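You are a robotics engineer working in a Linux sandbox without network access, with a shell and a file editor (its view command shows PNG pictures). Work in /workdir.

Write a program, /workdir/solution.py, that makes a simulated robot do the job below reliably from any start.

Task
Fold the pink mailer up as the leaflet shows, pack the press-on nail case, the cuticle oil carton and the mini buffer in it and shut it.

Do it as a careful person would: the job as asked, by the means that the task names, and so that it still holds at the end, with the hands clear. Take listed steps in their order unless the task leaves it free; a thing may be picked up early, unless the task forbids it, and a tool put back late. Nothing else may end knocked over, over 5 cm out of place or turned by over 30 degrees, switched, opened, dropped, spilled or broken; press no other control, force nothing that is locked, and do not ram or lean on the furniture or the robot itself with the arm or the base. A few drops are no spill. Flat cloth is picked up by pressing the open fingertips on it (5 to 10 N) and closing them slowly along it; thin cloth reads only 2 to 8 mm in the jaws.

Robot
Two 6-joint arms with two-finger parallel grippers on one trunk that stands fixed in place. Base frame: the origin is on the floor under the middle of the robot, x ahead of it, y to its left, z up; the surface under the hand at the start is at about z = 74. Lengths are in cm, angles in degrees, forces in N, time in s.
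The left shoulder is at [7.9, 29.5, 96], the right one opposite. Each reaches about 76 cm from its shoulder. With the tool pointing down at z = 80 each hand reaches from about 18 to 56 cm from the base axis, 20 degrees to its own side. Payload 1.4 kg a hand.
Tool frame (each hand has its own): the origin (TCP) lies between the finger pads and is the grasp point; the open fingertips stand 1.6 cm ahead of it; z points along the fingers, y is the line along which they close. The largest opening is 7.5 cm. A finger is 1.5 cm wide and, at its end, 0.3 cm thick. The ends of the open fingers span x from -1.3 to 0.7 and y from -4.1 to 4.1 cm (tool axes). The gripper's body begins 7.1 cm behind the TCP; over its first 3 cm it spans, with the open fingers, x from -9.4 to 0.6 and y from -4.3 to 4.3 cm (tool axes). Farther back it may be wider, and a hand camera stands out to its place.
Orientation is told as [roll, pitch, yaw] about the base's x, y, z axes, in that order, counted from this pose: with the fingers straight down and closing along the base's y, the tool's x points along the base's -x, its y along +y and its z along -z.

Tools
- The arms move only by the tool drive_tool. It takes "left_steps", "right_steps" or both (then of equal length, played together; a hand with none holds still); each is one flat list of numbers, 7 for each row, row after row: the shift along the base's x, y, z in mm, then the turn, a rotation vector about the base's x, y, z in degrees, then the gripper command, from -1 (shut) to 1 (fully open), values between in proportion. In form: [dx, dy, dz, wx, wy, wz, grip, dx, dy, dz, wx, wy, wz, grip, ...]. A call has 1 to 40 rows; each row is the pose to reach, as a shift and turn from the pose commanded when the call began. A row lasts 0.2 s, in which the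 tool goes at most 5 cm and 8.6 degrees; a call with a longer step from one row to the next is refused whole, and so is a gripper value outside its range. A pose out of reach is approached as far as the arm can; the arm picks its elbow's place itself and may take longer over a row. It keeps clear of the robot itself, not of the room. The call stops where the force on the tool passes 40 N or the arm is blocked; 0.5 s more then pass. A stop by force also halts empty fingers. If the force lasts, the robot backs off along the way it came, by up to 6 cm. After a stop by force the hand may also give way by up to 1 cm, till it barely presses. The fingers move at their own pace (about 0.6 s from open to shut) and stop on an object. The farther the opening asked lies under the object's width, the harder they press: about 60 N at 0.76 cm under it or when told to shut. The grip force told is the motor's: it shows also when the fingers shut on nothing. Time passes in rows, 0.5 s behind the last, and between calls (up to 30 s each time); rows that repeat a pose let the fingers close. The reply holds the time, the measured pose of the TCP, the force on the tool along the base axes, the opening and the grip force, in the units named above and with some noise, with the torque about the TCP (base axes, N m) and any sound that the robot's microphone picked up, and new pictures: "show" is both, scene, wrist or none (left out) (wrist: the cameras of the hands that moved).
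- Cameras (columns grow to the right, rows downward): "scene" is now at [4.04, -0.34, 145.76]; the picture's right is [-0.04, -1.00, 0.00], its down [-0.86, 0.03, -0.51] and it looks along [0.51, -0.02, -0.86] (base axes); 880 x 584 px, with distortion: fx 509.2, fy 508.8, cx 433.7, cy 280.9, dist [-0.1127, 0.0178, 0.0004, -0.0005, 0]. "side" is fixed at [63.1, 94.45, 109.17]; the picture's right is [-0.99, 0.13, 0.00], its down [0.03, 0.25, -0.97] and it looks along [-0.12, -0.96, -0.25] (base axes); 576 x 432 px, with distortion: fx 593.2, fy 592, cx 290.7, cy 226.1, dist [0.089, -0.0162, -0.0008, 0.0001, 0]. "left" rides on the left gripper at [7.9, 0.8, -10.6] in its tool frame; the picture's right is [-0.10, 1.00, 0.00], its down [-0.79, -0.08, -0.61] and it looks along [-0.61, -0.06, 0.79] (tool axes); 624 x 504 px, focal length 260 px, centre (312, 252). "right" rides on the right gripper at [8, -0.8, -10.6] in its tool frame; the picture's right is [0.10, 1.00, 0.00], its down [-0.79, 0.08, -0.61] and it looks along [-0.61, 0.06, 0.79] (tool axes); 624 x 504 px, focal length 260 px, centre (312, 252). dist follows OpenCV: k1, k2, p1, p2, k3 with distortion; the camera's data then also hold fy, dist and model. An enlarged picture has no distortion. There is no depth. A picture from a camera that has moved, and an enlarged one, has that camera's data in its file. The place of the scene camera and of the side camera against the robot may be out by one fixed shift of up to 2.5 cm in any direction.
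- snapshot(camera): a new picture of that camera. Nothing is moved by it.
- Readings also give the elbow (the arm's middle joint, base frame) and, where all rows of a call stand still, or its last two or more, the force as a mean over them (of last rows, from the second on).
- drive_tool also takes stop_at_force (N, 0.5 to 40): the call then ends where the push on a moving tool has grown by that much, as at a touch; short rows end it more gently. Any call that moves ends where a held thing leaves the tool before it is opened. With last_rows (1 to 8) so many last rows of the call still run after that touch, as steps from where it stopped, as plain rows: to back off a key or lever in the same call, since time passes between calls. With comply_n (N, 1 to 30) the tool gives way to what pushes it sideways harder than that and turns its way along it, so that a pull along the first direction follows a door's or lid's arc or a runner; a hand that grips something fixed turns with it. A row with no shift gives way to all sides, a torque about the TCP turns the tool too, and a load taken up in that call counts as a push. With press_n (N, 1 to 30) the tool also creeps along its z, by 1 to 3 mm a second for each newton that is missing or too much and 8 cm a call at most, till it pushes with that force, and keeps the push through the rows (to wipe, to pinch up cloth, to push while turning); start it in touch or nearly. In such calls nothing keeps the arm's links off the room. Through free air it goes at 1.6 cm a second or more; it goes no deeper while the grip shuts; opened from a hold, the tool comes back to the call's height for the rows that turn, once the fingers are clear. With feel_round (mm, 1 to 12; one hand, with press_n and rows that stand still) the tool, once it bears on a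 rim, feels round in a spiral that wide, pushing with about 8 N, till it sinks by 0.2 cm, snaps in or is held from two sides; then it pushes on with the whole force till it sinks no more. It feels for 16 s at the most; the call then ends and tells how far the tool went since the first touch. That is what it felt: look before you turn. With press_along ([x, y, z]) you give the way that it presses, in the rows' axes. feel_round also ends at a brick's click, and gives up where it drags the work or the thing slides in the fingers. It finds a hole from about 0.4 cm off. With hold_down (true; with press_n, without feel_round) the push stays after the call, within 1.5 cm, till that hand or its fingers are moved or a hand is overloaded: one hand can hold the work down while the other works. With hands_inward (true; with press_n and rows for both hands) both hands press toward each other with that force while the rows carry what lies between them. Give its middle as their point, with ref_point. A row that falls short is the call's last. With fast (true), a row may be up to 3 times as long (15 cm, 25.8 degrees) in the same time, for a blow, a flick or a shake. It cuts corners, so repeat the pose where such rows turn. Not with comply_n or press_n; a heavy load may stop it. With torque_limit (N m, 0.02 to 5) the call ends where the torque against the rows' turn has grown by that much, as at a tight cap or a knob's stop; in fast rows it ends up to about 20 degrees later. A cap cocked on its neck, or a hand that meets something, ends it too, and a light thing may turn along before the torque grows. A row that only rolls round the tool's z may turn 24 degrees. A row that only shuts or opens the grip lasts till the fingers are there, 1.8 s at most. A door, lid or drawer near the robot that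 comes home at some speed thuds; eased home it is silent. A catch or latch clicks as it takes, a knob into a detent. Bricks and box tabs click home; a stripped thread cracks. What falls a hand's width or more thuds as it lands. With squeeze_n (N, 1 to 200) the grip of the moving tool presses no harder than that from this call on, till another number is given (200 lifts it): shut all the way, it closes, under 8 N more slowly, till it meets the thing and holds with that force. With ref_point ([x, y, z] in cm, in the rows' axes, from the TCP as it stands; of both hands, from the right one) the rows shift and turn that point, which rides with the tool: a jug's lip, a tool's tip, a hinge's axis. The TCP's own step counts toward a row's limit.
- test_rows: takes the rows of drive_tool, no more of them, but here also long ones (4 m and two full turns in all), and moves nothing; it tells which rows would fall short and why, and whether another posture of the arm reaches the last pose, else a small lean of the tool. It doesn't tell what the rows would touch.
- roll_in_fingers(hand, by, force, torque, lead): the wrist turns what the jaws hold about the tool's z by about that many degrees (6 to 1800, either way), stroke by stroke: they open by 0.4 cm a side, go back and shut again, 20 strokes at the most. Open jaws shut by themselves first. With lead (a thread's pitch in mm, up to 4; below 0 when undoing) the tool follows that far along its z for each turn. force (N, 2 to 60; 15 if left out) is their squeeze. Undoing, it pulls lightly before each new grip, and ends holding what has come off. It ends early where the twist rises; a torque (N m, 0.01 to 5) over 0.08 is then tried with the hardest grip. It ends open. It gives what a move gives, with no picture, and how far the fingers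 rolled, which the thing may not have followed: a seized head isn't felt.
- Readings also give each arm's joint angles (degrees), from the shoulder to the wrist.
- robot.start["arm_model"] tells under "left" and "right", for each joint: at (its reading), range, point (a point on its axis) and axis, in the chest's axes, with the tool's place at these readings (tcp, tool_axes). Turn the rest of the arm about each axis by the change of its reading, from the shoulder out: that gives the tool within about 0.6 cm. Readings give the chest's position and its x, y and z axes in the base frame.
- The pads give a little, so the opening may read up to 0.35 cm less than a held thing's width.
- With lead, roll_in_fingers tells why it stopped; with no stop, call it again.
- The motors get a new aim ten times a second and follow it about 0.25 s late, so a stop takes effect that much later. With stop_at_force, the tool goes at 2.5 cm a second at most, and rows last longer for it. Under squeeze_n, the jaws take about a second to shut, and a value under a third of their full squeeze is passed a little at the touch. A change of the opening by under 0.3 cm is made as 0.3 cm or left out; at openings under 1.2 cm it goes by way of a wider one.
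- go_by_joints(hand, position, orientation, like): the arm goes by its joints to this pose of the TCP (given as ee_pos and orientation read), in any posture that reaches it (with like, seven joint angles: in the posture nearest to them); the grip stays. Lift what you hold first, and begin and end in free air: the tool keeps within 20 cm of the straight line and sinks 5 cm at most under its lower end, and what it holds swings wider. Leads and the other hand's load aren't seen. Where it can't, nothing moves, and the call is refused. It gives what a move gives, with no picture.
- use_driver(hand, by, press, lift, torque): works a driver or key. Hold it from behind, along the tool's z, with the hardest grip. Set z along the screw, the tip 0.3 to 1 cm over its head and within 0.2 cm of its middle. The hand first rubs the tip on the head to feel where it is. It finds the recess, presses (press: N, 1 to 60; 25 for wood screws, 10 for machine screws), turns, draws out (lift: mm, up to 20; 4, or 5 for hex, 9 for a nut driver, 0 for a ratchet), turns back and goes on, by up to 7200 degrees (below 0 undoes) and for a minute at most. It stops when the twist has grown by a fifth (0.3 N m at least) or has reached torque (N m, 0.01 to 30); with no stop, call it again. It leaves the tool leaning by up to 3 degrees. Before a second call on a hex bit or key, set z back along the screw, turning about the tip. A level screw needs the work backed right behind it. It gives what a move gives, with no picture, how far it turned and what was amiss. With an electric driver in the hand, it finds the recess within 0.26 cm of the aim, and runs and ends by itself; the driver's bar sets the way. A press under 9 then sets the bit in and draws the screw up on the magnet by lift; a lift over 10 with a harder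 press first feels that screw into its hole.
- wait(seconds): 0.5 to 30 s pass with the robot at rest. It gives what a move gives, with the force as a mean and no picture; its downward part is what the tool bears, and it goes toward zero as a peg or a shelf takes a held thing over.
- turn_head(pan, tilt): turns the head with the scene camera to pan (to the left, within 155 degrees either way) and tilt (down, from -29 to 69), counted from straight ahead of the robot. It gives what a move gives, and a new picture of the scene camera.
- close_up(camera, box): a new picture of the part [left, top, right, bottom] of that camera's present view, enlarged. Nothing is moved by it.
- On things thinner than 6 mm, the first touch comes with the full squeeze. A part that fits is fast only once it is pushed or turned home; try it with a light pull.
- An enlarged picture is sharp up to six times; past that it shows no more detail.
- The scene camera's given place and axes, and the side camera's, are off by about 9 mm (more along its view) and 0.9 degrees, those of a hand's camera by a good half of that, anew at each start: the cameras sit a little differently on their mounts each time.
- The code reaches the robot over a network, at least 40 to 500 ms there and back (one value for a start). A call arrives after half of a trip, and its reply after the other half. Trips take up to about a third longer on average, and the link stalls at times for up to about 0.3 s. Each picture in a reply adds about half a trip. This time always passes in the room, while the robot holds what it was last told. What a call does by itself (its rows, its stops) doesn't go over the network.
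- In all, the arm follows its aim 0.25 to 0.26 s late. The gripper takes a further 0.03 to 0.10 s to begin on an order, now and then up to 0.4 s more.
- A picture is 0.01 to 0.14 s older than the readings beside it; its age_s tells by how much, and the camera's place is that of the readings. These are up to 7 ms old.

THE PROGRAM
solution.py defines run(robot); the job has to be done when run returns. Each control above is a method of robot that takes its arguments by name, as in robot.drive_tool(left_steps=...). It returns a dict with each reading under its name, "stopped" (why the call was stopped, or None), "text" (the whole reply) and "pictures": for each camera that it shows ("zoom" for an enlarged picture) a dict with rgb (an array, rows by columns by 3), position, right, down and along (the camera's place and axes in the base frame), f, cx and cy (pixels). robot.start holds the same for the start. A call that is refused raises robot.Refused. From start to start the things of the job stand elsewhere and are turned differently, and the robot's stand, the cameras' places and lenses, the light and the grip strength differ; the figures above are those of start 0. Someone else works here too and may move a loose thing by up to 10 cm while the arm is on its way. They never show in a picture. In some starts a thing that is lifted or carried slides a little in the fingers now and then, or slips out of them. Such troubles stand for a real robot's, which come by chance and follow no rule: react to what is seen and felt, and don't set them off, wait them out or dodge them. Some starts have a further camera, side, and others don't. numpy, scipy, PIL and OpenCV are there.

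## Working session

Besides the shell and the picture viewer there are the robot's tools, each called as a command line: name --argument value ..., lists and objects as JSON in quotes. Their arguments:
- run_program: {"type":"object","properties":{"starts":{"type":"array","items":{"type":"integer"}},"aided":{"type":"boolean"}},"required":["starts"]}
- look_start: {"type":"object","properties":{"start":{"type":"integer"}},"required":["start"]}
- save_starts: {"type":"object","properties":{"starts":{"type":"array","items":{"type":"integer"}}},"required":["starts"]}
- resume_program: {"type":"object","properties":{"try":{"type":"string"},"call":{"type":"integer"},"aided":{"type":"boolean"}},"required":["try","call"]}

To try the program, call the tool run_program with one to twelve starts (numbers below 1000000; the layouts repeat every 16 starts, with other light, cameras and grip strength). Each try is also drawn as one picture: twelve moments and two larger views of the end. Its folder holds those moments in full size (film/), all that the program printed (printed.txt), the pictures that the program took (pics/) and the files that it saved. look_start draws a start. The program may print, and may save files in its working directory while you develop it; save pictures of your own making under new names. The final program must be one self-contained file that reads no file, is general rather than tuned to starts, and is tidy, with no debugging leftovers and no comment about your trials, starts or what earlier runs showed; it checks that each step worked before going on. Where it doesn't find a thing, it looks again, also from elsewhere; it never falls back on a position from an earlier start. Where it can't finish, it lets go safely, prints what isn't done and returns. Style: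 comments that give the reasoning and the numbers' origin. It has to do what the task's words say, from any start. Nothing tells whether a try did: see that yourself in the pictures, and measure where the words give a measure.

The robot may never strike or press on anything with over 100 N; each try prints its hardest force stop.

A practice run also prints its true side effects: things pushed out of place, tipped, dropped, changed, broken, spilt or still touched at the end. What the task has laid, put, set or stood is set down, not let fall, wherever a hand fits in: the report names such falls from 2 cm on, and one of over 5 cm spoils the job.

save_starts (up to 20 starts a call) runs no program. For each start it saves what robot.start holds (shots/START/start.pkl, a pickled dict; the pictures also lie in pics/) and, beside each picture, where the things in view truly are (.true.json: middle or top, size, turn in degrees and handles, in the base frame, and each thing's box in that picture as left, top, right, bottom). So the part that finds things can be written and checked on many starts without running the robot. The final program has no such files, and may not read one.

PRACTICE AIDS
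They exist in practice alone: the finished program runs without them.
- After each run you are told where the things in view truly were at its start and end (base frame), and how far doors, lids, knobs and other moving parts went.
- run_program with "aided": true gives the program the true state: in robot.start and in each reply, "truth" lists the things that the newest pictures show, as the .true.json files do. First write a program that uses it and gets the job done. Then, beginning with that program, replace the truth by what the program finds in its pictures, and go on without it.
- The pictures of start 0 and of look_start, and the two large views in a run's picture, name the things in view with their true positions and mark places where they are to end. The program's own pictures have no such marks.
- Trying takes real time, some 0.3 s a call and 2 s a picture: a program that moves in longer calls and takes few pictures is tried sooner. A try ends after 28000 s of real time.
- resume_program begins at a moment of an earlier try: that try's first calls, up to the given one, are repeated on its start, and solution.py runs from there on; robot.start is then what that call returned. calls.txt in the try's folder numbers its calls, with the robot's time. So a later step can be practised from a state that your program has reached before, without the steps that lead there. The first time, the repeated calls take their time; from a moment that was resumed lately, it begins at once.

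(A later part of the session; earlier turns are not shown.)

```bash
cd /workdir/src; cat h_ways.py
```

```text
# ---------------------------------------------------------------- ways to handle card

SWEEP_JAWS = 3.5
ROCK = 16
EAR_BEND, FRONT_BEND = 170, 156  # as far as they go: then they spring back to about upright
SLANTS = (0, -15, 15, -30, 30, -45, 45)
GRIP_OF_TABLE = 0.65  # friction of card on the table, from the force while dragging
# Places on the free edges for a finger, clear of the thumb notch and of the tabs.
EDGE = {'front': [(u, -12.2) for u in (-4, 4)],
        **{'inner' + side: [(s * 22.85, 0)] for side, s in SIGN.items()},
        **{'wing' + side: [(s * 14, 19)] for side, s in SIGN.items()}}


def press_on(spots, force=22, path=(), tray=None, jaws=0):
    """Fingertips stand on the mailer's base or in the tray, to hold it or to drag it along a path. Open, they can turn it too."""
    def steps(mailer, turn, spot):
        def pose(thing):
            R = thing.R @ turn
            return thing.centre + spot @ thing.R[:, :2].T + (TRAY_FLOOR if tray else CARD) * UP - R[..., 2] * TIP + corner_drop(R), R
        p, R = pose(tray or mailer)
        yield Step(p + (6 if tray else 4) * UP, R, jaws, ZERO, mailer)
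        yield Step(p + UP, R, jaws, ZERO, mailer)
        yield Step(p, R, jaws, -force * UP, mailer)
        for before, state in zip(path, path[1:]):
            drag = GRIP_OF_TABLE * unit(pose(state)[0] - pose(before)[0])
            yield Step(*pose(state), jaws, force * (drag - UP), mailer if tray else state)
    R, lean = leaning((0, 15, 30, 45) if tray else (0, 11, 22, 32), 12 if jaws else 8)
    level = np.abs(R[:, 2, 1]) * jaws < 0.1
    return Way(steps, (R[level], 0.7 * (lean[level] / 32) ** 2), spots, ('table', TRAY) if tray else ('table',))


def rock_back():
    """Shut fingertips press on the raised lid. The mailer rocks about its back crease, and what lay flat leaves the table."""
    def steps(mailer, turn, spot):
        R, rocked = mailer.R @ turn, mailer.but(base=ROCK)
        offset = corner_drop(R) - R[..., 2] * TIP
        yield Step(mailer.on('lid', spot, CARD / 2) + offset + 3 * UP, R, 0, ZERO, mailer)
        yield Step(mailer.on('lid', spot, CARD / 2) + offset, R, 0, ZERO, mailer)
        yield Step(rocked.on('lid', spot, CARD / 2) + offset, R, 0, ZERO, rocked)
    R, lean = leaning((0, 11, 22, 32))
    return Way(steps, (R, lean / 100), [(0, 19), (0, 16.5)], ('lid',))


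def flip_up(name, force):
    """The outer finger's pad slides against a flat edge, bears hard on it, and carries it up by friction."""
    def steps(mailer, turn, spot):
        R, out = mailer.R @ turn, mailer.crease(name)[1]
        offset = corner_drop(R) - fingertip(R, WIDE, out) - CARD / 2 * UP
        p = mailer.on(name, spot) * (1, 1, 0) + (TABLE + CARD / 2) * UP + offset
        yield Step(p + out + 4 * UP, R, WIDE, ZERO, mailer)
        yield Step(p + out + 0.8 * UP, R, WIDE, ZERO, mailer)
        yield Step(p + out, R, WIDE, -5 * UP, mailer)
        yield Step(p, R, WIDE, -5 * UP - force * out, mailer)
        for angle, share in ((16, 1), (30, 1), (45, 0.8), (60, 0.4)):
            state = mailer.but(**{name: angle})
            yield Step(state.on(name, spot) + offset, R, WIDE, -share * force * out, state)
    # The least lean that keeps the inner finger off the card: the edge slips sooner with more.
    return Way(steps, turns(PANELS[name][2], (6.5,), (0, -12, 12, -24, 24, -34, 34), (0, 180)), EDGE[name], ('table', name))


def bearing(mailer, name, spot, R, depth, jaws):
    """Where the TCP is when the outer finger bears on a panel's outer face, so far in from its free edge.

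    While the panel is flatter than the finger, it is the edge that lies on the finger.
    """
    edge, out = mailer.on(name, spot, -CARD / 2), mailer.crease(name)[1]
    along, face = mailer.across(name)
    finger = -R[..., 2]
    return edge - depth * np.where(dot(finger, face)[..., None] > 0, finger, along) - fingertip(R, jaws, out)


def sweep_over(name, bend, length, rest, cost=0.0):
    """The outer finger goes under a raised panel, leaning, and comes upright as it pushes the panel round its level crease.

    Upright, it keeps its height however the load makes the soft wrist lag.
    """
    def steps(mailer, turn, spot):
        rest, (crease, out, up) = mailer.angle[name], mailer.crease(name)
        jaws = SWEEP_JAWS if rest > 5 else WIDE
        mailer = mailer if rest > 5 else mailer.but(**{name: 17})
        width = dot(mailer.on(name, spot) - crease, mailer.across(name)[0])[..., None]

        def turned(angle):
            return rot(np.cross(up, out), np.interp(angle, (35, 80), (27, 0))) @ mailer.R @ turn
        R = turned(rest)
        bite = np.clip((mailer.on(name, spot)[..., 2:] - TABLE - 0.3 - corner_drop(R)[..., 2:]) / -R[..., 2:, 2], 0, 1.8)
        p, down = bearing(mailer, name, spot, R, bite, jaws), 4 * (bite < 1.8)
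        yield Step(p + 2 * out + 4 * UP, R, jaws, ZERO, mailer)
        yield Step(p + 2 * out, R, jaws, -down * UP, mailer)
        # A low edge stays on the finger by friction, which takes a push toward the crease.
        stick = np.interp(rest, (22, 35), (6, 0))
        yield Step(p + 0.1 * UP, R, jaws, -stick * out * (rest > 5), mailer)
        for angle in [a for a in (25, 45, 65, 85, 110, 132, 152) if mailer.angle[name] + 7 < a < bend - 10] + [bend]:
            state, depth = mailer.but(**{name: angle}), np.interp(angle, (110, 132), (2, 1.4))
            along, face = state.across(name)
            # The push is that for a soft crease: too much would send the finger up and over the edge.
            push = 0.7 * face * crease_torque(length, angle, rest) / (width - depth * (angle > 80)) - along * np.interp(angle, (35, 80), (stick, 0))
            opening = np.interp(angle, (17, 65), (jaws, SWEEP_JAWS))
            yield Step(bearing(state, name, spot, turned(angle), depth, opening), turned(angle), opening, push, state)
    # Under a low edge there is no room for a slanting fingertip.
    tilts, twists = ((0, -15, 15), (0, 180)) if rest < 20 else ((0, -18, 18, -32, 32), (0, 180, 20, -20, 160, 200))
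    return Way(steps, turns(PANELS[name][2], (6, 15, -3), tilts, twists), EDGE[name], ('table', name), cost=cost)


def roll_over(side):
    """The inner finger carries a side flap up and over; the outer one comes down behind the outer wall and backs it."""
    outer, top, inner = wall_creases(side)

    def steps(mailer, turn, spot):
        out, mailer, rest = mailer.crease(outer)[1], mailer.but(back=90), (mailer.angle[outer], mailer.angle[top] + mailer.angle[inner])
        # Angles of the outer wall and of the two creases of its top together, as equally stiff creases share a push.
        stages = np.clip([(6, 10), (25, 25), (45, 42), (68, 58), (84, 75), (88, 100), (90, 125), (90, 150)], np.minimum(rest, (90, 125)), None)
        for k, (wall, fold) in enumerate(np.unique(stages, axis=0)):
            state, slope = mailer.but(**{outer: wall, top: fold / 2, inner: fold / 2, 'fear' + side: 90, 'bear' + side: 90}), wall + fold
            R = rot(np.cross(UP, out), np.interp(slope, (50, 125), (34, 0))) @ mailer.R @ turn
            # It ends off the middle, so that the finger's heel is clear of the walls.
            v = np.interp(slope, (16, 160), (0, 2)) * turn[..., 1, :1]
            edge, (along, face) = state.on(inner, spot + v * (0, 1), -CARD / 2), state.across(inner)
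            tip = edge - np.where(dot(R[..., 2], face)[..., None] < 0, -(2.0 if k == 0 else 2.8) * R[..., 2] - 0.6 * out, 1.9 * along - 0.15 * out)
            jaws = 0 if slope < 130 else min(WIDE, dot(state.crease(top)[0] - state.on(inner, (SIGN[side] * 21, 0)), out) + np.interp(fold, (100, 150), (3, 0.6)))
            p = tip - fingertip(R, jaws, -out)
            if k == 0:
                start = p + (2.5 * out if slope < 110 else 1.5 * UP)
                yield Step(start + 4 * UP, R, jaws, ZERO, mailer)
                yield Step(start, R, jaws, ZERO, mailer)
            yield Step(p, R, jaws, face * crease_torque(11, fold / 2) / 4.2 * (fold < 120), state)
        # The tabs only reach their slots when the fingers squeeze close to them.
        state = mailer.but(**{outer: 90, top: 90, inner: 90})
        yield Step(state.on(outer, (SIGN[side] * 11.3, 0) + v * (0, 1), 0.35) - TIP * R[..., 2], R, 2.6, ZERO, state)
    return Way(steps, turns(PANELS[outer][2], (0,), (0, -15, 15, -28, 28), (0, 180)), EDGE[inner], ('table', outer, top, inner, 'fear' + side, 'bear' + side))


def swing_in(name):
    """Shut fingers reach down beside an ear whose wall is held upright, and push it right round its crease."""
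    wall, radii = PANELS[name][0], BALLS[:FINGER_BALLS, 3]
    (s, _), (_, t) = PANELS[name][2], PANELS[wall][2]

    def against(state, R, spot):
        """The TCP's place when the fingers, which widen upward, touch the ear."""
        p = state.on(name, spot[..., :2]) - TIP * R[..., 2]
        outside, over = state.beside(name, p[..., None, :] + BALLS[:FINGER_BALLS, :3] @ np.swapaxes(R, -1, -2))
        return p - np.where(outside < radii / 2, over + radii + CARD / 2, 0).max(-1)[..., None] * state.across(name)[1]

    def steps(mailer, turn, spot):
        mailer, rest = mailer if mailer.angle[wall] > 70 else mailer.but(**{wall: 86}), mailer.angle[name]
        for angle in np.linspace(rest, EAR_BEND, 2 + int((EAR_BEND - rest) / 20)):
            state = mailer.but(**{name: angle})
            # The third number of a spot tells how far the hand rolls along with the ear.
            R, face = mailer.R @ turn @ spin(spot[..., 2:] * s * t * np.interp(angle, (20, 150), (0, 1)) * UP), state.across(name)[1]
            p = against(state, R, spot)
            if angle == rest:
                yield Step(p - 1.6 * face - 6 * R[..., 2], R, 0, ZERO, mailer)
                yield Step(p - 1.6 * face, R, 0, ZERO, mailer)
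            yield Step(p, R, 0, 0.8 * crease_torque(5.65, angle, rest) / 3.8 * face, state)
    R, lean = leaning((0, 14, 28, 42))
    heel = atan2(t * R[:, 1, 0], -s * R[:, 0, 0])
    keep, spots = np.abs(heel + 25) < 90, [(s * 13.5, t * 8.8, roll) for roll in (0, 45, 90)]
    return Way(steps, (R[keep], (lean / 40 + np.abs(heel + 15) / 120)[keep]), spots, (name, wall), cost=(0, 0.15, 0.4))


def pinch(mailer, name, turn, spot):
    """The pose of a hand whose fingertips reach to a spot of a panel; turn is given in the panel's frame."""
    R = mailer.frame(name)[0] @ turn
    return mailer.on(name, spot, 0.35 * name.startswith('outer')) - TIP * R[..., 2], R


def in_plane(out, slants):
    """Tool axes, in a panel's frame, that come over its edge on one side and close on its faces, and their cost."""
    out = vec(*out, 0)
    slant, side = vec(list(product(slants, (1, -1)))).T
    return spin(np.outer(slant, UP)) @ axes(-out + 0 * side[:, None], np.outer(side, np.cross(UP, out))), np.abs(slant) / 100


def take_wall(name, spots, path=()):
    """An upright wall is pinched from above, to keep it and the mailer in place or to slide them along a path."""
    def steps(mailer, turn, spot):
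        # A crease that is bent a little farther springs back, but one that is opened stays open.
        mailer = mailer.but(**{name: np.clip(92, mailer.angle[name], mailer.angle[name] + 8 * (name in HANDLES))})
        p, R = pinch(mailer, name, turn, spot)
        yield Step(p - 6 * R[..., 2], R, 3, ZERO, mailer)
        yield Step(p, R, 3, ZERO, mailer)
        yield Step(p, R, 0, ZERO, mailer)
        for state in path:
            state = mailer.moved(state.centre, state.yaw)
            yield Step(*pinch(state, name, turn, spot), 0, -2 * UP, state)
    layers = [layer + name[-1] for layer in ('top', 'inner', 'fear', 'bear') if name.startswith('outer')]
    return Way(steps, in_plane(PANELS[name][2], SLANTS), spots, layers, name)


def take_ear(side):
    """A back ear is pinched and set upright together with its wall, which also holds the mailer."""
    name = 'bear' + side

    def steps(mailer, turn, spot):
        mailer = mailer.but(**{name: mailer.angle[name] + 4})
        p, R = pinch(mailer, name, turn, spot)
        yield Step(p - 5 * R[..., 2], R, 2.6, ZERO, mailer)
        yield Step(p, R, 2.6, ZERO, mailer)
        for k in (0, 0.5, 1):
            state = mailer.but(back=(1 - k) * mailer.angle['back'] + k * 90)
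            yield Step(*pinch(state, name, turn, spot), 0, -k * np.interp(state.angle[name], (0, 80), (3, 10)) * UP, state)
    return Way(steps, in_plane((0, 1), range(-72, 73, 6)), [(SIGN[side] * u, 8.3) for u in (12.4, 13, 13.6)], ('fear' + side,), name)


def carry(name, out, slants, spots, goals, askew=0):
    """A panel is pinched and taken through goals, each a few angles of the creases that it hangs on."""
    def steps(mailer, turn, spot):
        before, mailer = mailer, mailer.but(**{name: mailer.angle[name] + askew})
        p, R = pinch(mailer, name, turn, spot)
        yield Step(p - 5.5 * R[..., 2], R, 4.5 + abs(askew) / 10, ZERO, before)
        yield Step(p, R, 4.5 + abs(askew) / 10, ZERO, before)
        yield Step(p, R, 0, ZERO, mailer)
        for goal in goals:
            for k in (1 / 3, 1 / 2, 1):
                mailer = mailer.but(**{n: (1 - k) * mailer.angle[n] + k * a for n, a in goal.items()})
                yield Step(*pinch(mailer, name, turn, spot), 0, ZERO, mailer)
    return Way(steps, in_plane(out, slants), spots, pinched=name)


def hem():
    """Open jaws slide over the lid's rim and lay the tuck flap over. They squeeze the fold flat, and set the lid upright by it."""
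    def steps(mailer, turn, spot):
        def step(away, over, jaws, **angles):
            state = mailer.but(**angles)
            R, push = state.frame('lid')[0] @ turn, -5 * state.crease('tuck')[1] * (away < 0 < jaws < WIDE)
            return Step(state.on('lid', spot + (0, away), over) - TIP * R[..., 2], R, jaws, push, state)
        yield from (step(4.8, 0.5, 5), step(2.3, 0.5, 5), step(-1, 0.5, 5, tuck=112), step(-1.7, 1.2, 3.6, tuck=122), step(-3, 1.2, 3.2, tuck=137))
        for lid in (*np.linspace(mailer.angle['lid'], 16, 5), 2):
            yield step(-3.1, 0.3, 0, tuck=172, lid=lid)
        yield from (step(-2.7, 2.7, WIDE, tuck=96, lid=2), step(3.3, 2.7, WIDE, tuck=96, lid=2))
    return Way(steps, in_plane((0, 1), SLANTS), [(u, 23.6) for u in (-3, 0, 3)], ('tuck', 'lid'), held_for=6)


def press_top(side, force):
    """Shut fingertips stand on a finished side wall."""
    def steps(mailer, turn, spot):
        R = mailer.R @ turn
        p = mailer.on('base', spot, 6.3 + CARD / 2) - R[..., 2] * TIP + corner_drop(R)
        yield Step(p + 3 * UP, R, 0, ZERO, mailer)
        yield Step(p + UP, R, 0, ZERO, mailer)
        yield Step(p, R, 0, -force * UP, mailer)
    return Way(steps, turns((SIGN[side], 0), (0, 15), (0, -15, 15, -30, 30), range(0, 360, 30)), [(SIGN[side] * 9.47, 0)],
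               [layer + side for layer in ('outer', 'top', 'inner', 'fear', 'bear', 'wing')])


def astride(state, turn, lean, jaws, depth, force):
    """Jaws astride the ridge between lid and tuck flap, with the rear fingertip on the lid so far from that ridge."""
    R = rot(-state.u, lean) @ state.R @ turn
    return Step(state.on('lid', (0, 23.6 - depth), -CARD / 2) - fingertip(R, jaws, state.v), R, jaws, force * state.across('lid')[1], state)


def tuck_in():
    """One finger lowers the lid, and the other keeps the tuck flap bent so that it passes inside the front wall."""
    def steps(mailer, turn, spot):
        rest = mailer.angle['lid']
        for k, lid in enumerate(np.linspace(rest, max(rest, 45), 5)):
            lean, tuck = np.interp(lid, (-30, 45), (42, 0)), mailer.angle['tuck'] + 3 * k
            # By the law of sines, both fingertips touch at this depth.
            scale = 4.4 / cos(lid + lean)
            step = astride(mailer.but(lid=lid, tuck=tuck), turn, lean, scale * sin(tuck) + CARD, scale * sin(tuck + lid + lean - 90), min(k, 2))
            if k == 0:
                yield step._replace(p=step.p - 6 * step.R[..., 2])
                yield step._replace(p=step.p - 2 * step.R[..., 2])
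            yield step
        # From here on the fingertips stick where they are: the jaws' opening sets the flap, and the tool turns with the lid.
        on_flap, on_lid = np.reshape(spot, (-1, 2))[0]
        along, across = on_lid + on_flap * cos(122), on_flap * sin(122)
        for lid in np.linspace(max(rest, 45) + 3, 68, 3):
            yield astride(mailer.but(lid=lid, tuck=122), turn, 90 - lid - atan2(across, along), np.hypot(along, across) + CARD, on_lid, 3)
        # With the flap's edge inside, the front finger climbs over the ridge, and comes down on the lid just behind it.
        for lid, lean, ahead, force in ((69, -12, 0.4, 3), (69, 8, 0.7, 3), (76, 22, 0.7, 3), (89, 16, -1.5, 4), (91, 0, -1.5, 6)):
            yield astride(mailer.but(lid=lid, tuck=178 - lid), turn, lean, on_lid + ahead, on_lid, force)
        state, R = mailer.but(lid=91, tuck=90), rot(mailer.u, 12) @ mailer.R @ turn
        yield Step(state.on('lid', (0, 22.1), -CARD / 2) - fingertip(R, on_lid - 1.5, -state.v), R, on_lid - 1.5, -8 * UP, state)
    return Way(steps, turns((0, 1), (0,), (0, -15, 15, -28, 28), (0, 180)), [(4.4, 5.2)], ('tuck', 'lid', 'front'))


def z_fold(bend, wing, lid):
    """The right wing, pinched, carries the lid's crease round the back wall's arc while the lid keeps its slope.

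    A pinch slips at about 0.8 N m, so it is as near to that crease as the wing's shape allows.
    """
    def steps(mailer, turn, spot):
        p, R = pinch(mailer, 'wingR', turn, spot)
        yield Step(p - 5.5 * R[..., 2], R, 3.5, ZERO, mailer)
        yield Step(p, R, 3.5, ZERO, mailer)
        rest, first = mailer.angle['back'], mailer.angle['back'] + mailer.angle['lid']
        for back in np.linspace(rest, bend, 8):
            slope = np.interp(back, (rest, bend), (first, lid))
            state = mailer.but(back=back, lid=slope - back, wingR=np.interp(back, (rest, rest + 30), (mailer.angle['wingR'], wing)))
            force = (crease_torque(19, back, rest) + crease_torque(17.5, max(back - slope, 0))) / 6.3
            yield Step(*pinch(state, 'wingR', turn, spot), 0, force * state.across('back')[1], state)
    return Way(steps, in_plane((1, 0), SLANTS), [(9.9, 15)], ('lid', 'table'), 'wingR', abs(wing - 92) / 60 + abs(lid - 40) / 60)


def pick_and_put(thing, goals=()):
    """Goods are taken by their long sides and set down at one of the goals, each a place and a turn in the mailer."""
    width, wide = thing.size[1], min(WIDE, thing.size[1] + 2.8)

    def steps(mailer, turn, spot):
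        def pose(centre, Q, lean, jaws):
            R = Q @ spin(lean[..., None] * vec(1, 0, 0)) @ turn
            return centre + (0.25 + np.abs(R[..., 2:, 1]) * jaws / 2) * UP + corner_drop(R) - TIP * R[..., 2], R
        p, R = pose(thing.centre, thing.R, spot[..., 0], wide)
        yield Step(p + 7 * UP, R, wide, ZERO, mailer)
        yield Step(p + 2.5 * UP, R, wide, ZERO, mailer)
        yield Step(p, R, wide, ZERO, mailer)
        yield Step(*pose(thing.centre, thing.R, spot[..., 0], width), width, ZERO, mailer)
        if goals:
            p, R = pose(mailer.on('base', spot[..., 2:4], CARD / 2), mailer.R @ spin(spot[..., 4:] * UP), spot[..., 1], width)
            yield Step(p + 7.7 * UP, R, width, ZERO, mailer)
            yield Step(p + 3 * UP, R, width + 0.9, ZERO, mailer)
            yield Step(p, R, width + 0.9, ZERO, mailer)
    # Jaws that lean across the thing still have to meet both its sides: one may be 0.9 cm higher than the other.
    most = atan2(0.9, width)
    spots = vec([(a, b, *goal) for a, b, goal in product((0, -most, most), (0, -16, 16), goals or [()])])
    cost = np.abs(spots[:, 0]) / most * 0.7 + np.abs(spots[:, 1]) / 50
    return Way(steps, turns((0, 1), (0,), (0, -15, 15, -30, 30), (0, 180)), spots, ('table', *SIZES), cost=cost)


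def look_in():
    """A hand's camera looks steeply down into the mailer."""
    def steps(mailer, turn, spot):
        R = mailer.R @ turn
        yield Step(mailer.on('base', spot, 24) + 8 * R[..., 0] * (1, 1, 0) - R @ CAMERA, R, WIDE, ZERO, mailer)
    R, lean = leaning((0, 15, 30))
    aimed = R[:, 2] @ unit(-CAMERA) < -cos(43)
    return Way(steps, (R[aimed], lean[aimed] / 40), [(0, 0)])


HANDLES = {'wingR': [(10.6, 18.5)], 'wingL': [(-10.6, 18.5)], 'front': [(u, -8.6) for u in (-6.5, -4, 4, 6.5)]}
ON_LID = {side: press_on(list(product(s * vec(-5, -1, 3), (10, 15, 19)))) for side, s in SIGN.items()}
BY_BACK = press_on(list(product((0, 2, 4, 6), (-2,))))
BY_FRONT = press_on(list(product((-3, 0, 3), (0, 2.5))), 17)
AT_SIDE = {side: take_wall('outer' + side, [(s * 12.6, v) for v in (-2, 0, 2)]) for side, s in SIGN.items()}
AT_FRONT = take_wall('front', HANDLES['front'])
AT_EAR = {side: take_ear(side) for side in SIGN}
Z_FOLDS = [z_fold(140, wing, lid) for wing in (94, 80) for lid in (24, 38)]
EASE_WING = {name: carry(name, PANELS[name][2], SLANTS, HANDLES[name], [], -16) for name in ('wingR', 'wingL')}
BEND_TUCK = carry('tuck', (0, 1), SLANTS, [(u, 25.6) for u in (-4, 0, 4)], [{'lid': -85, 'tuck': 140}, {'lid': -55, 'tuck': 78}], 25)


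# ---------------------------------------------------------------- where to work

def apart(pose, other):
    """How far poses (x, y, yaw) are from each other; 4 degrees count as a centimetre."""
    off = vec(pose) - other
    return np.hypot(norm(off[..., :2]), wrap(off[..., 2]) / 4)


def handles(mailer):
    """The panels by which the mailer can be slid and turned."""
    return ['front'] if mailer.angle['front'] > 55 else [name for name in ('wingR', 'wingL') if mailer.angle[name] > 55]


class Slides:
    """The poses within the hands' reach to which the mailer can be slid without touching anything, and the ways there."""

    GRID = np.stack(np.meshgrid(np.arange(22, 56, 1.5), np.arange(-33, 13, 1.5), np.arange(-200, -44, 5), indexing='ij'), -1)
    POSES, NODES = GRID.reshape(-1, 3), np.arange(GRID.size // 3).reshape(GRID.shape[:3])

    def __init__(self, space, mailer):
        self.mailer, self.first = mailer, np.argmin(apart(mailer.pose, self.POSES))
        self.room = self.clearances(space).ravel()
        a = self.NODES[1:-1, 1:-1, 1:-1].ravel()
        a, b = np.repeat(a, 27), (a[:, None] + self.NODES[:3, :3, :3].ravel() - self.NODES[1, 1, 1]).ravel()
        free = np.minimum(self.room[a], self.room[b]) > min(0.3, self.room[self.first] - 0.1)
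        a, b = a[free], b[free]
        cost = apart(self.POSES[a], self.POSES[b]) * (1 + 2 * (worry(self.room[a]) + worry(self.room[b])) ** 2)
        self.before = csgraph.dijkstra(csr_matrix((cost, (a, b)), (len(self.room),) * 2), False, self.first, True)[1]

    def clearances(self, space):
        """Flat card passes under the robot's chest, and raised card over the tray. The base may jut over the table's edge."""
        table, X = space.table, self.mailer.local(self.mailer.rims())
        ground, things = table.map.points(), [thing for thing in space.things.values() if self.mailer.gap('base', thing.centre) > 1]
        maps = np.stack([np.min([table.free] + [thing.gap(ground) for thing in things], 0),
                         np.minimum(table.free, ground[..., 0] - CHEST[1][0]), table.inside + 4.5])
        kinds = [X[X[:, 2] < 4], X[X[:, 2] > 3], self.mailer.local(self.mailer.outline('base'))]
        places = np.pad(self.GRID[:, :, :1, :2], ((0, 0), (0, 0), (0, 0), (0, 1)))
        return np.stack([np.min([table.map.read(image, places + points @ rot(UP, yaw).T).min(-1) for image, points in zip(maps, kinds) if len(points)], 0)
                         for yaw in self.GRID[0, 0, :, 2]], -1)

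    def state(self, pose):
        return self.mailer.moved(pose, pose[2])

    def stands(self, home):
        nodes = self.NODES[::2, ::2, ::2].ravel()
        poses = self.POSES[nodes[(self.before[nodes] >= 0) & (self.room[nodes] > 1)]]
        return map(self.state, poses[np.argsort(apart(home, poses))[:90]])

    def path(self, goal):
        nodes = [np.argmin(apart(goal.pose, self.POSES) + 99 * (self.before < 0))]
        while self.before[nodes[0]] >= 0:
            nodes.insert(0, self.before[nodes[0]])
        poses = self.POSES[nodes]
        poses[1:-1] = (poses[:-2] + 2 * poses[1:-1] + poses[2:]) / 4
        return [self.mailer, *map(self.state, poses[:0:-2][::-1])]


def best_stand(space, mailer, home, works, inertia=0.5):
    """A score and a pose near home with room for all works, or else for the first ones.

    A work is the angles that it starts from, its ways and its holds.
    """
    def score(state, bonus, floor):
        bonus, room = bonus - 0.035 * apart(home, state.pose), enough
        for k, (angles, ways, holds) in enumerate(hardest_first):
            if room + bonus > floor:
                plan = choose(space, state.but(**angles), ways, holds)
                room = min(room, plan.room if plan else -2)
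                if room + bonus <= floor:
                    hardest_first.insert(0, hardest_first.pop(k))
        return room + bonus - 5 * (room < 0.2)
    hardest_first, enough = list(works), 1.3
    best = score(mailer, inertia, -np.inf), mailer
    for state in Slides(space, mailer).stands(home) if best[0] < enough else ():
        best = max(best, (score(state, 0, best[0]), state), key=lambda pair: pair[0])
    return best if best[0] > -2 or len(works) == 1 else best_stand(space, mailer, home, works[:(len(works) + 1) // 2], inertia)


def plan_slide(space, mailer, goal):
    """The grip that slides the mailer to a goal, or as far toward it as one grip reaches. A handle is better than friction."""
    path = Slides(space, mailer).path(goal)
    force, jaws = (22, WIDE) if abs(wrap(goal.yaw - mailer.yaw)) > 5 else (12, 0)
    for by_handle, share in product((True, False), (1, 0.75, 0.5, 0.3)):
        part = path[:1 + int(np.ceil(share * (len(path) - 1)))]
        ways = ([take_wall(name, HANDLES[name], part) for name in handles(mailer)] if by_handle
                else [press_on(list(product((-5, 0, 5), (-3, 3, 9)[:2 + (mailer.angle['back'] < 7)])), force, part, jaws=jaws)])
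        plan = choose(space, mailer, ways, [])
        if plan and plan.room > 0.4:
            return plan
    raise Failed('no hand can slide the mailer to where there is room')
```

```bash
cd /workdir/src; cat i_bench.py z_debug.py
```

```text
# ---------------------------------------------------------------- keeping track

GAZES = ((-3, 60), (-25, 62), (22, 58), (-3, 45))  # pan and tilt; the first shows all that the hands can reach


class Eyes:
    """The head's camera tells where things are. A hand's camera tells where that hand is among them."""

    def __init__(self, robot):
        self.rig, self.space = Rig(robot), Space()
        self.hands = self.rig.hands
        self.mailer = self.wood = self.gaze = self.head = None
        self.head_turn, self.head_shift = np.eye(3), np.zeros(3)
        self.woods = {name: wood_colour(View(robot.start['pictures'][name])) for name in HANDS}

    def balls(self, name, pad=0.0):
        hand = self.hands[name]
        X, r, _ = body(name, *hand.pose, hand.opening)
        return X, r + pad

    def head_view(self, around=None, gaze=None):
        """The whole scene in a direction, or a close-up around some points."""
        if around is None:
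            picture = self.rig.picture('scene') if gaze == self.gaze else self.rig.call('turn_head', pan=gaze[0], tilt=gaze[1])['pictures']['scene']
        else:
            px, size = project(self.head, around), self.head['rgb'].shape[1::-1]
            box = *np.clip(px.min(0) - 30, 0, np.subtract(size, 60)), *np.clip(px.max(0) + 30, 60, size)
            picture = self.rig.call('close_up', camera='scene', box=[int(a) for a in box])['pictures']['zoom']
        view = View(picture, None, [ball for name in HANDS for ball in zip(*self.balls(name, 1.0))])
        view.turn, view.shift = self.head_turn, self.head_shift
        plate = [(CHEST[1][0] + 0.3, y, CHEST[1][2]) for y in range(-45, 46, 5)] + [(0, y, CHEST[1][2]) for y in (45, -45)]
        cv2.fillPoly(view.blind, [np.int32(project(view.camera, vec(plate)))], 1)
        if around is None:
            self.gaze, self.head = gaze, view.camera
        return view

    def hand_view(self, name, load=()):
        hand, picture = self.hands[name], self.rig.picture(name)
        p, R = hand.raw
        if hand.opening > 6 and len(hand.mounts) < 7:
            hand.mounts += [d for d in [mount_error(picture, p, R, hand.opening)] if d is not None]
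        place, turn = picture['position'] + R @ np.median(hand.mounts or [np.zeros(3)], 0), hand.pose[1] @ R.T
        picture = {**picture, 'position': hand.pose[0] + turn @ (place - p), **{k: turn @ picture[k] for k in ('right', 'down', 'along')}}
        own = list(zip(*self.balls(name, 0.45)))[:len(BALLS) - 4]
        own += [(hand.pose[0] + hand.pose[1] @ point + UP, 1.8) for point in load]
        view = View(picture, hand.pose[0], own + list(zip(*self.balls(OTHER[name], 1.3))))
        # Many pictures show little but the mailer, so a camera keeps the most wooden colour that it has seen.
        self.woods[name] = min(self.woods[name], wood_colour(view), key=lambda wood: 2 * wood[0] - wood[1])
        return view

    def search(self, thing, view=None):
        """Find a thing near its last place or anywhere, turning the head if need be. Gives it and the view."""
        for gaze in GAZES:
            view = view or self.head_view(gaze=gaze)
            self.wood = self.wood or wood_colour(view)
            for radius, turn in ((13, 36), (42, 180)):
                found, score = find(view, self.wood, thing, radius, turn)
                if score > (0.36 if thing.name == CASE else 0.45) + 0.2 * (turn < 180):
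                    return found, view
            view = None
        raise Failed(f'the {thing.name} is not to be seen')

    def make_out(self, view, mailer, creases):
        """Fit the mailer closely. If it has another shape than was thought, the rough search may have put it wrong."""
        shapes = [with_angles(self.mailer, [(name, angle)]) for name, spread in creases.items() for angle in likely_angles(mailer, name, spread, 25)]
        found = [find(view, self.wood, state, 18, 48) for state in [mailer] + shapes]
        mailer = found[np.argmax([score + 0.04 * (k == 0) for k, (_, score) in enumerate(found)])][0]
        close = self.head_view(mailer.rims())
        mailer = refine([close], fit(close, mailer, place=1, yaw=3, **doubts(mailer, 5, **creases))[0], **creases)
        mailer, share = fit(close, mailer, place=0.3, yaw=1, reach=1, **doubts(mailer, 3))
        if share < 0.55:
            raise Failed('the mailer does not look as it should')
        return mailer

    def take_stock(self, **creases):
        """Find mailer, tray and table afresh. The head's camera is put where, on average, it agrees with the hands."""
        fixes = np.vstack([hand.fixes for hand in self.hands.values()])
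        offset = fixes.sum(0) / max(len(fixes), 1) * (1, 1, 0, 0, 0, 0)
        self.head_shift = self.head_shift - offset[:3]
        for hand in self.hands.values():
            hand.fixes, hand.shift = hand.fixes - offset, hand.shift - offset[:3]
        mailer, view = self.search(self.mailer or Mailer((45, -5), 0))
        if self.mailer is None:
            # The flat blank's size and shape tell the camera's height and tilt.
            mailer = fit(view, mailer, turn=0.6, shift=1.5, place=9, yaw=9)[0]
            self.head_turn, self.head_shift = view.turn, view.shift
        else:
            mailer = self.make_out(view, mailer, creases)
        self.mailer, tray = mailer.settled(), self.search(self.space.things.get(TRAY) or Thing(TRAY, vec(55, 5, TABLE), 0), view)[0]
        self.space.things[TRAY], self.space.table = tray, self.space.table or Table(view, self.wood, mailer, tray)
        self.space.table.map.middle -= offset[:3]

    def register(self, name, view, **creases):
        """Fit a hand's view to the mailer. If that takes more than a hand is ever off, the mailer has been moved."""
        def guesses():
            yield np.eye(3), ZERO, 1
            seen = find(view, self.woods[name], self.mailer, 6, 12)[0]
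            turn = rot(UP, self.mailer.yaw - seen.yaw)
            yield turn, self.mailer.centre - view.pivot - turn @ (seen.centre - view.pivot), 1
            for shift in (ZERO, *1.5 * arm_plane(np.arange(0, 360, 90))[0]):
                yield np.eye(3), shift, 1.4
        fits, hand = [], self.hands[name]
        for view.turn, view.shift, doubt in guesses():
            mailer, found = fit(view, self.mailer, turn=2.5 * doubt, shift=0.7 * doubt, reach=2.5 * doubt, **doubts(self.mailer, 2.5, **creases))
            fits.append((agreement(view, mailer), found, mailer, view.turn, view.shift))
            view.turn, view.shift = np.eye(3), ZERO
            if found > (0.8 if len(hand.fixes) else 0.9):
                break
        _, found, mailer, view.turn, view.shift = max(fits, key=lambda result: result[0])
        if found < 0.5 or norm(hand.shift + view.shift) > (3.5 if len(hand.fixes) > 4 else 5.5):
            raise Failed(f'the {name} hand does not see the mailer where it was')
        return mailer

    def put_right(self, name, view):
        self.hands[name].put_right(view.shift, view.turn)
        self.space.bias[name] = self.hands[name].bias

    def look(self, name, **creases):
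        """Put a hand's pose right by what its camera shows of the mailer, and the creases that it is to work on."""
        view = self.hand_view(name, self.space.loads.get(name, ()))
        self.mailer = self.register(name, view, **creases).settled()
        self.put_right(name, view)
        return view

    def measure(self, name, **creases):
        """See with two cameras what has become of the creases that a hand has worked on."""
        head, view = self.head_view(self.mailer.rims()), self.hand_view(name)
        mailer, found = fit(head, self.mailer, place=0.7, yaw=2.5, **creases)
        if found > 0.6:
            self.mailer = self.mailer.moved(mailer.centre, mailer.yaw)
        mailer = refine([head, view], self.register(name, view, **creases), **creases)
        self.mailer = fit(view, mailer, turn=1, shift=0.3, reach=1, **doubts(mailer, 2.5))[0].settled()
        self.put_right(name, view)


class Bench(Eyes):
    """Both hands at the mailer: getting about, holding it, and sliding it to where they can work on it."""

    held = None

    def travel(self, name, p, R, jaws=None):
        """Go to a pose through free air. With no jaws given, the grip stays as it is."""
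        hand = self.hands[name]
        if norm(p - hand.aim[0]) > 15 or norm(rotvec(R @ hand.aim[1].T)) > 45:
            hand.forget_posture()
        slim = None if jaws is None else min(jaws, hand.jaws)
        for _ in range(2):
            poses, room = self.space.route(name, hand.aim, (p, R), hand.opening if slim is None else slim, self.mailer, self.balls(OTHER[name]))
            if room > -0.3:
                self.rig.move(name, [Step(*pose, slim) for pose in poses] + [Step(jaws=jaws)], stride=3.5)
                hand.check_aim()
                return
            if not self.held or self.held.hand == name:
                self.park(OTHER[name])
        raise Failed(f'the {name} hand found no free way')

    def park(self, name):
        hand = self.hands[name]
        if norm(hand.aim[0] - PARKED[name][0]) > 6:
            if self.mailer:
                poses, _ = self.space.route(name, hand.aim, PARKED[name], hand.jaws, self.mailer, self.balls(OTHER[name]))
            else:
                poses = zip(*fk(name, np.linspace(hand.joints, ik(name, *PARKED[name])[0], 12)))
            self.rig.move(name, [Step(*pose) for pose in poses] + [Step(jaws=WIDE)], stride=3.5, squeeze_n=200)
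            hand.check_aim()

    def survey(self, **creases):
        self.let_go()
        for name in sorted(HANDS, key=lambda name: -self.hands[name].pose[0][2]):
            self.park(name)
        self.take_stock(**creases)

    def approach(self, plan):
        """Bring a hand to the first step of a plan. Its jaws stay open until its camera's mount is known."""
        step = plan.steps(self.mailer)[0]
        self.travel(plan.hand, step.p, step.R, WIDE if len(self.hands[plan.hand].mounts) < 3 else step.jaws)

    def touch_down(self, name, over, pressing):
        """Meet a surface at 2 cm a second, for a faster touch is a blow, and then press."""
        self.rig.move(name, [over])
        self.rig.move(name, [pressing._replace(push=-6 * UP)], stride=0.4)
        self.rig.move(name, [pressing], stride=0.8)

    def feel(self, name, level, most):
        """A fingertip that presses on something tells its own height better than the camera does."""
        hand = self.hands[name]
        p, R = hand.pose
        error = level - (p + fingertip(R, hand.opening, -UP) - corner_drop(R))[2]
        hand.shift = hand.shift + np.clip(error, -most, most) * UP
        return error

    def grip(self, plan, name):
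        """Close on a panel. Gives the rest of the plan's steps for the spot and the turn at which the jaws did close."""
        rig, hand, steps = self.rig, self.hands[plan.hand], plan.steps(self.mailer)
        rig.move(hand.name, steps[:2], stride=1.5)
        rig.settle(hand.name, steps[1])
        rig.go(hand.name, jaws=0)
        (p, R), (Q, t) = hand.pose, steps[2].mailer.frame(name)
        if norm(p - steps[1].p) > 2:
            raise Failed('the jaws did not get over the card')
        return list(plan.way.steps(self.mailer, Q.T @ R, ((p + TIP * R[:, 2] - t) @ Q)[:2]))[2:]

    def hold(self, plan, look=True):
        self.approach(plan)
        if not plan.way.pinched:
            if look:
                self.look(plan.hand)
            steps = plan.steps(self.mailer)
            self.touch_down(plan.hand, *steps[1:3])
            self.rig.move(plan.hand, steps[3:], stride=1.5)
        else:
            self.look(plan.hand, **{plan.way.pinched: 4})
            steps = self.grip(plan, plan.way.pinched)
            self.rig.move(plan.hand, steps[1:], stride=1.0)
        self.held, self.mailer = plan, steps[-1].mailer

    def lean_back(self, angle):
        """The hand that holds a back ear turns the back wall to an angle."""
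        hand, by = self.hands[self.held.hand], angle - self.mailer.angle['back']
        (p, R), Q, pivot = hand.aim, rot(self.mailer.u, by), self.mailer.crease('back')[0]
        self.rig.go(hand.name, pivot + Q @ (p - pivot), Q @ R, push=hand.push, stride=1)
        self.mailer = self.mailer.but(back=angle)

    def let_go(self):
        if self.held:
            if self.held.way in AT_EAR.values() and not self.mailer.stands('L'):
                self.lean_back(64)  # where it would spring to
            name, pinched, self.held = self.held.hand, self.held.way.pinched, None
            p, R = self.hands[name].pose
            if pinched:
                self.rig.move(name, [Step(p, R), Step(jaws=3)], rest=3)
                self.rig.go(name, p - 6 * R[:, 2])
            else:
                self.rig.move(name, [Step(p + 0.5 * UP, R), Step(p + 4 * UP)])

    def back_off(self):
        """Whatever the hands were about: ease the push, open the jaws, and draw the fingers out along their length."""
        holder, self.held, self.space.loads = self.held and self.held.hand, None, {}
        for name in sorted(HANDS, key=lambda name: name == holder):
            hand = self.hands[name]
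            if self.mailer and hand.pose[0][2] < TABLE + 26:
                # Bent card springs back and takes the soft hand along, so the aim follows it twice.
                for step in (lambda p, R: Step(), Step, Step, lambda p, R: Step(jaws=max(hand.opening + 1, 3), push=hand.push),
                             lambda p, R: Step(p - 7 * R[:, 2]), lambda p, R: Step(p + 3 * UP)):
                    with suppress(Failed):
                        self.rig.move(name, [step(*hand.pose)], stride=1.2, rest=2)

    def plan(self, ways, holds):
        plan = choose(self.space, self.mailer, ways, holds, self.held)
        if not plan or plan.room < 0:
            raise Failed('the hands have no room')
        return plan

    def prepare(self, ways, holds):
        """Choose how to do a piece of work, hold the mailer for it, and bring the working hand over its start."""
        plan = self.plan(ways, holds)
        old, new = self.held, plan.hold
        if not (old and new and (old.way, old.i, old.hand) == (new.way, new.i, new.hand)):
            self.let_go()
            self.park(plan.hand if new else OTHER[plan.hand])
            if new:
                self.hold(new)
        self.approach(plan)
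        return plan

    def stand(self, home, works, inertia=0.5):
        """Slide the mailer to a place near home where the hands have room for these works, unless it is at one."""
        for inertia in (inertia, 1.2):
            goal = best_stand(self.space, self.mailer, home, works, inertia)[1]
            for near in (0.8, 2, 3):
                if apart(goal.pose, self.mailer.pose) > near:
                    plan = plan_slide(self.space, self.mailer, goal)
                    self.let_go()
                    self.park(OTHER[plan.hand])
                    self.hold(plan)
                    self.survey()
            if goal is self.mailer:
                return


import pickle, time, zlib, base64, traceback, builtins
np.set_printoptions(precision=1, suppress=True, linewidth=200)
RESUME=None; STOP_AT=None; MAX_TIME=9000; K0=None; WATCH=None
SHORT={'fw':'front','bw':'back','lfe':'fearL','rfe':'fearR','lbe':'bearL','rbe':'bearR','low':'outerL','row':'outerR','lwt':'topL','rwt':'topR','liw':'innerL','riw':'innerR','l':'lid','llw':'wingL','rlw':'wingR','tf':'tuck'}
LOG=open('log.txt','w',buffering=1)
def print(*a): builtins.print(' '.join(' '.join(map(str,a)).split()).replace('[ ','[').replace('. ',' ').replace('.]',']').replace(' ]',']'),file=LOG)
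class Spy:
    def __init__(s,robot):
        s._r=robot; s.n=0; s.T={}; s.start=robot.start; s.Refused=robot.Refused; s.take(robot.start); s.t=0
    def take(s,r):
        for t in r.get('truth',[]): s.T[t['name']]=t
        s.t=r.get('t',0) or s.__dict__.get('t',0)
    def __getattr__(s,k):
        f=getattr(s._r,k)
        def call(**kw):
            s.n+=1; r=f(**kw); s.take(r)
            ex=' / '.join(l for l in r['text'].split('\n') if not l.startswith(('t:','left_','right_','chest','head pan','left joints allow','right joints allow','picture','truth','stops so far')) and l.strip())
            if ex and k=='drive_tool': print(' >>',s.n,ex[:150])
            return r
        return call
def holds_table():
    return {**{k:v for k,v in globals().items() if isinstance(v,Way)},**{k+n:w for k,v in globals().items() if isinstance(v,dict) and k.isupper() for n,w in v.items() if isinstance(w,Way)}}
def enc(o):
    if isinstance(o,Way): return ('#way',[k for k,v in holds_table().items() if v is o][0])
    if type(o).__name__ in ('Hand','Space','Table','Map','Thing','Mailer','Plan'): return ('#obj',type(o).__name__,enc(o.__dict__))
    if isinstance(o,dict): return {k:enc(v) for k,v in o.items()}
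    if isinstance(o,np.ndarray) and o.size>9999: return ('#zero',o.shape) if o.ndim==3 else o.round(1).clip(-30,30)
    return o
def dec(o):
    if isinstance(o,dict): return {k:dec(v) for k,v in o.items()}
    if isinstance(o,tuple) and o and isinstance(o[0],str):
        if o[0]=='#way': return holds_table()[o[1]]
        if o[0]=='#zero': return np.zeros(o[1],np.uint8)
        if o[0]=='#obj': c=globals()[o[1]]; x=c.__new__(c); x.__dict__.update(dec(o[2])); return x.but() if o[1]=='Mailer' else x
    return o
class Quit(Exception): pass
class J(Job):
    def __init__(s,robot):
        st=pickle.loads(zlib.decompress(base64.b64decode(RESUME))) if RESUME and robot.start.get('t',1)>0 else None
        if st: robot.start.update({h+k:v for h in HANDS for k,v in (('_ee_pos',(30,0,90)),('_orientation',(0,0,0)),('_opening',0),('_ft_force',(0,0,0))) if h+k not in robot.start})
        if st: robot.start['pictures']={h:dict(rgb=np.full((99,99,3),128,np.uint8),position=vec(50,0,130),along=-UP,right=vec(0,-1,0),down=vec(-1,0,0),f=50,cx=50,cy=50) for h in HANDS}
        s.spy=Spy(robot); super().__init__(s.spy); s.marks={}; s.old={}; s.t0=time.time(); s.k=0; s.k0=0
        if st:
            s.spy.n=st['n']; s.spy.T={**st['T'],**s.spy.T}; s.k0=K0 or st['k']; d=dec(st['job'])
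            for h in HANDS: s.hands[h].__dict__.update(d['hands'][h].__dict__)
            s.space.__dict__.update(d['space'].__dict__); s.__dict__.update({k:v for k,v in d.items() if k not in ('hands','space')})
            if s.mailer: s.old=dict(s.mailer.angle)
        f0=s.rig.follow
        def follow(name,steps,*a,**kw):
            n=s.spy.n; M=f0(name,steps,*a,**kw); k=[k for k in PANELS if abs(steps[0].mailer.angle[k]-steps[-1].mailer.angle[k])>1]
            if s.spy.T: s.rig.picture(name)
            print(f' {n}-{s.spy.n} follow',*[f'{c} {M.angle[c]:.0f}/{s.true().angle[c]:.0f}' for c in k],s.hands[name].force@M.R,s.changes()); return M
        s.rig.follow=follow; m0=s.rig.move; TR=open('trace.txt','w',buffering=1)
        def move(name,steps,*a,**kw):
            try: m0(name,steps,*a,**kw)
            finally:
                h,M=s.hands[name],s.mailer; ex=''
                if WATCH and WATCH(s,name): s.rig.picture(name); ex=s.changes()
                if M: builtins.print(' '.join(f"{s.spy.n} {name[0]} tip{M.local(h.pose[0]+TIP*h.pose[1][:,2])} lag{(h.aim[0]-h.pose[0])@M.R} {(rotvec(h.aim[1]@h.pose[1].T)@M.R).round()} push{(h.push@M.R).round()} F{(h.force@M.R).round()} o{h.opening} {ex}".split()).replace('[ ','[').replace('. ',' ').replace('.]',']').replace(' ]',']'),file=TR)
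        s.rig.move=move
    def true(s):
        T=s.spy.T
        if not T: return s.mailer
        m=T['pink mailer']
        return Mailer(m['centre'],m['yaw'],**{SHORT[''.join(w[0] for w in n.split()[2:])]:t['now'] for n,t in T.items() if 'now' in t and n.startswith('pink mailer')})
    def changes(s):
        M=s.true(); now={**M.angle,'x':M.centre[0]*3,'y':M.centre[1]*3,'yaw':M.yaw}; d={k:v for k,v in now.items() if abs(v-s.old.get(k,0))>2}; s.old.update(d); t=s.spy.T and s.spy.T['pink mailer']['tilt']
        return '{'+' '.join([f'{k}={v/3:.1f}' if k in 'xy' else f'{k}={v:.0f}' for k,v in d.items()]+[f'TILT {t}']*bool(t))+'}' if d or t else ''
    def errors(s,creases=()):
        T,M=s.true(),s.mailer; e=M.centre-T.centre
        return ' '.join([f'{k}~{M.angle[k]:.0f}/{T.angle[k]:.0f}' for k in PANELS if k in creases or abs(M.angle[k]-T.angle[k])>6]+[f'd{e[:2]}{wrap(M.yaw-T.yaw):.0f}',s.changes()])
    def draw(s,view,M,tag=''):
        im=view.rgb[...,::-1].copy(); im[view.blind>0]=im[view.blind>0]*.7
        i,X,px,N,rim,*_=view.edges(M)
        for p,r in zip(px,rim): cv2.circle(im,tuple(np.int32(p*16)),20,(0,140,0) if r else (200,0,0),-1,cv2.LINE_AA,4)
        for t in s.space.things.values():
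            if (unit(t.corners()-view.camera['position'])@view.camera['along']).min()>.3:
                for p in project(view.camera,t.corners()): cv2.circle(im,tuple(np.int32(p*16)),30,(0,0,255),-1,cv2.LINE_AA,4)
        cv2.imwrite(f'fit{s.spy.n:04d}{tag}.jpg',im)
    def keep(s,view,tag):
        pickle.dump(dict(cam={k:v for k,v in view.given.items() if k!='rgb'},jpg=cv2.imencode('.jpg',view.rgb[...,::-1],[1,97])[1],blind=np.packbits(view.blind>0),pivot=view.pivot,turn=view.turn,shift=view.shift,
            M=enc(s.mailer),T=s.spy.T,wood=s.wood),open(f'view{s.spy.n:04d}{tag}.pkl','wb')); s.views[tag[0]=='h']=view; return view
    views={}
    def hand_view(s,name,*a): return s.keep(super().hand_view(name,*a),name[0])
    def head_view(s,*a,**k): return s.keep(super().head_view(*a,**k),'h')
    def seen(s,f,name,creases):
        h=s.hands[name]; a=h.pose[0]
        try: return getattr(super(),f)(name,**creases)
        finally:
            s.draw(s.views[0],s.mailer)
            if f=='measure': s.draw(s.views[1],s.mailer,'h')
            print(f' {s.spy.n} {f} {name[0]} by{norm(h.pose[0]-a):.1f} {h.pose[0]-h.raw[0]}{rotvec(h.pose[1]@h.raw[1].T).round()}',s.errors(creases))
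    def look(s,name,**creases): return s.seen('look',name,creases)
    def measure(s,name,**creases): s.seen('measure',name,creases)
    def take_stock(s,**creases):
        super().take_stock(**creases); s.draw(s.views[1],s.mailer,'h'); print(f' {s.spy.n} stock',s.errors(creases))
    def tell(s,t):
        T=s.spy.T; n=t.name
        return f"{n.split()[-1]}{s.mailer.local(t.centre)}{wrap(t.yaw-s.mailer.yaw,180):.0f}"+(f" true{s.true().local(T[n]['centre']-t.size*UP/2)}{wrap(T[n]['yaw']-s.true().yaw,180):.0f} t{T[n]['tilt']}" if n in T else '')
    def find_goods(s):
        super().find_goods(); s.draw(s.views[1],s.mailer,'h'); print(f' {s.spy.n} goods',*map(s.tell,s.space.things.values()))
    def look_in(s,name):
        try: t=super().look_in(name); print(f' {s.spy.n} look_in',s.tell(t),name in s.packed); return t
        finally: s.draw(s.views[0],s.mailer)
    def in_hand(s,name,thing,*a):
        r=super().in_hand(name,thing,*a); print(f' {s.spy.n} in_hand',(r.centre-thing.centre)@thing.R); return r
    def look_at(s,name,thing,radius):
        h=s.hands[name]; a=h.shift; r=super().look_at(name,thing,radius); print(f' {s.spy.n} look_at {r} by{norm(h.shift-a):.1f} {h.shift}{rotvec(h.turn).round()}'); return r
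    def feel(s,name,level,most):
        e=super().feel(name,level,most); print(f' {s.spy.n} feel {e:.2f}'); return e
    def grip(s,plan,name):
        r=super().grip(plan,name); print(f' {s.spy.n} grip {name} {s.hands[plan.hand].opening}'); return r
    def plan(s,ways,holds):
        plan=super().plan(ways,holds); M=s.mailer
        def say(pl):
            R=M.R.T@pl.steps(M)[-1].R; return f'{pl.hand[0]} {pl.way.spot[pl.i]} z{R[:,2]} x{R[:,0]}'
        print(f'{s.spy.n} PLAN {plan.way.steps.__qualname__.split(".")[0]} {plan.room:.1f}',say(plan),'| '+say(plan.hold) if plan.hold else ''); return plan
    def finish(s,stage):
        s.k+=1
        if s.k<s.k0: return []
        if STOP_AT and STOP_AT in stage[0][0]: s.mark(stage[0][0]); raise Quit
        return super().finish(stage)
    def attempt(s,text,work,creases):
        s.mark(text)
        if time.time()-s.t0>MAX_TIME: raise Quit
        super().attempt(text,work,creases)
    def mark(s,tag):
        job={k:v for k,v in s.__dict__.items() if k not in ('spy','rig','marks','old','t0','k','k0')}
        s.marks[s.spy.n]=base64.b64encode(zlib.compress(pickle.dumps(dict(n=s.spy.n,T=s.spy.T,k=s.k,job=enc(job)))))
        pickle.dump(s.marks,open('state.pkl','wb')); print(f'== {s.spy.n} {tag} ({time.time()-s.t0:.0f}s, t={s.spy.t:.0f})'); s.last=tag
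def run(robot):
    j=J(robot)
    try: j.do()
    except Quit: pass
    except Exception: print('CRASH',traceback.format_exc()[-700:])
    builtins.print(open('log.txt').read().splitlines()[-1][-300:])
```

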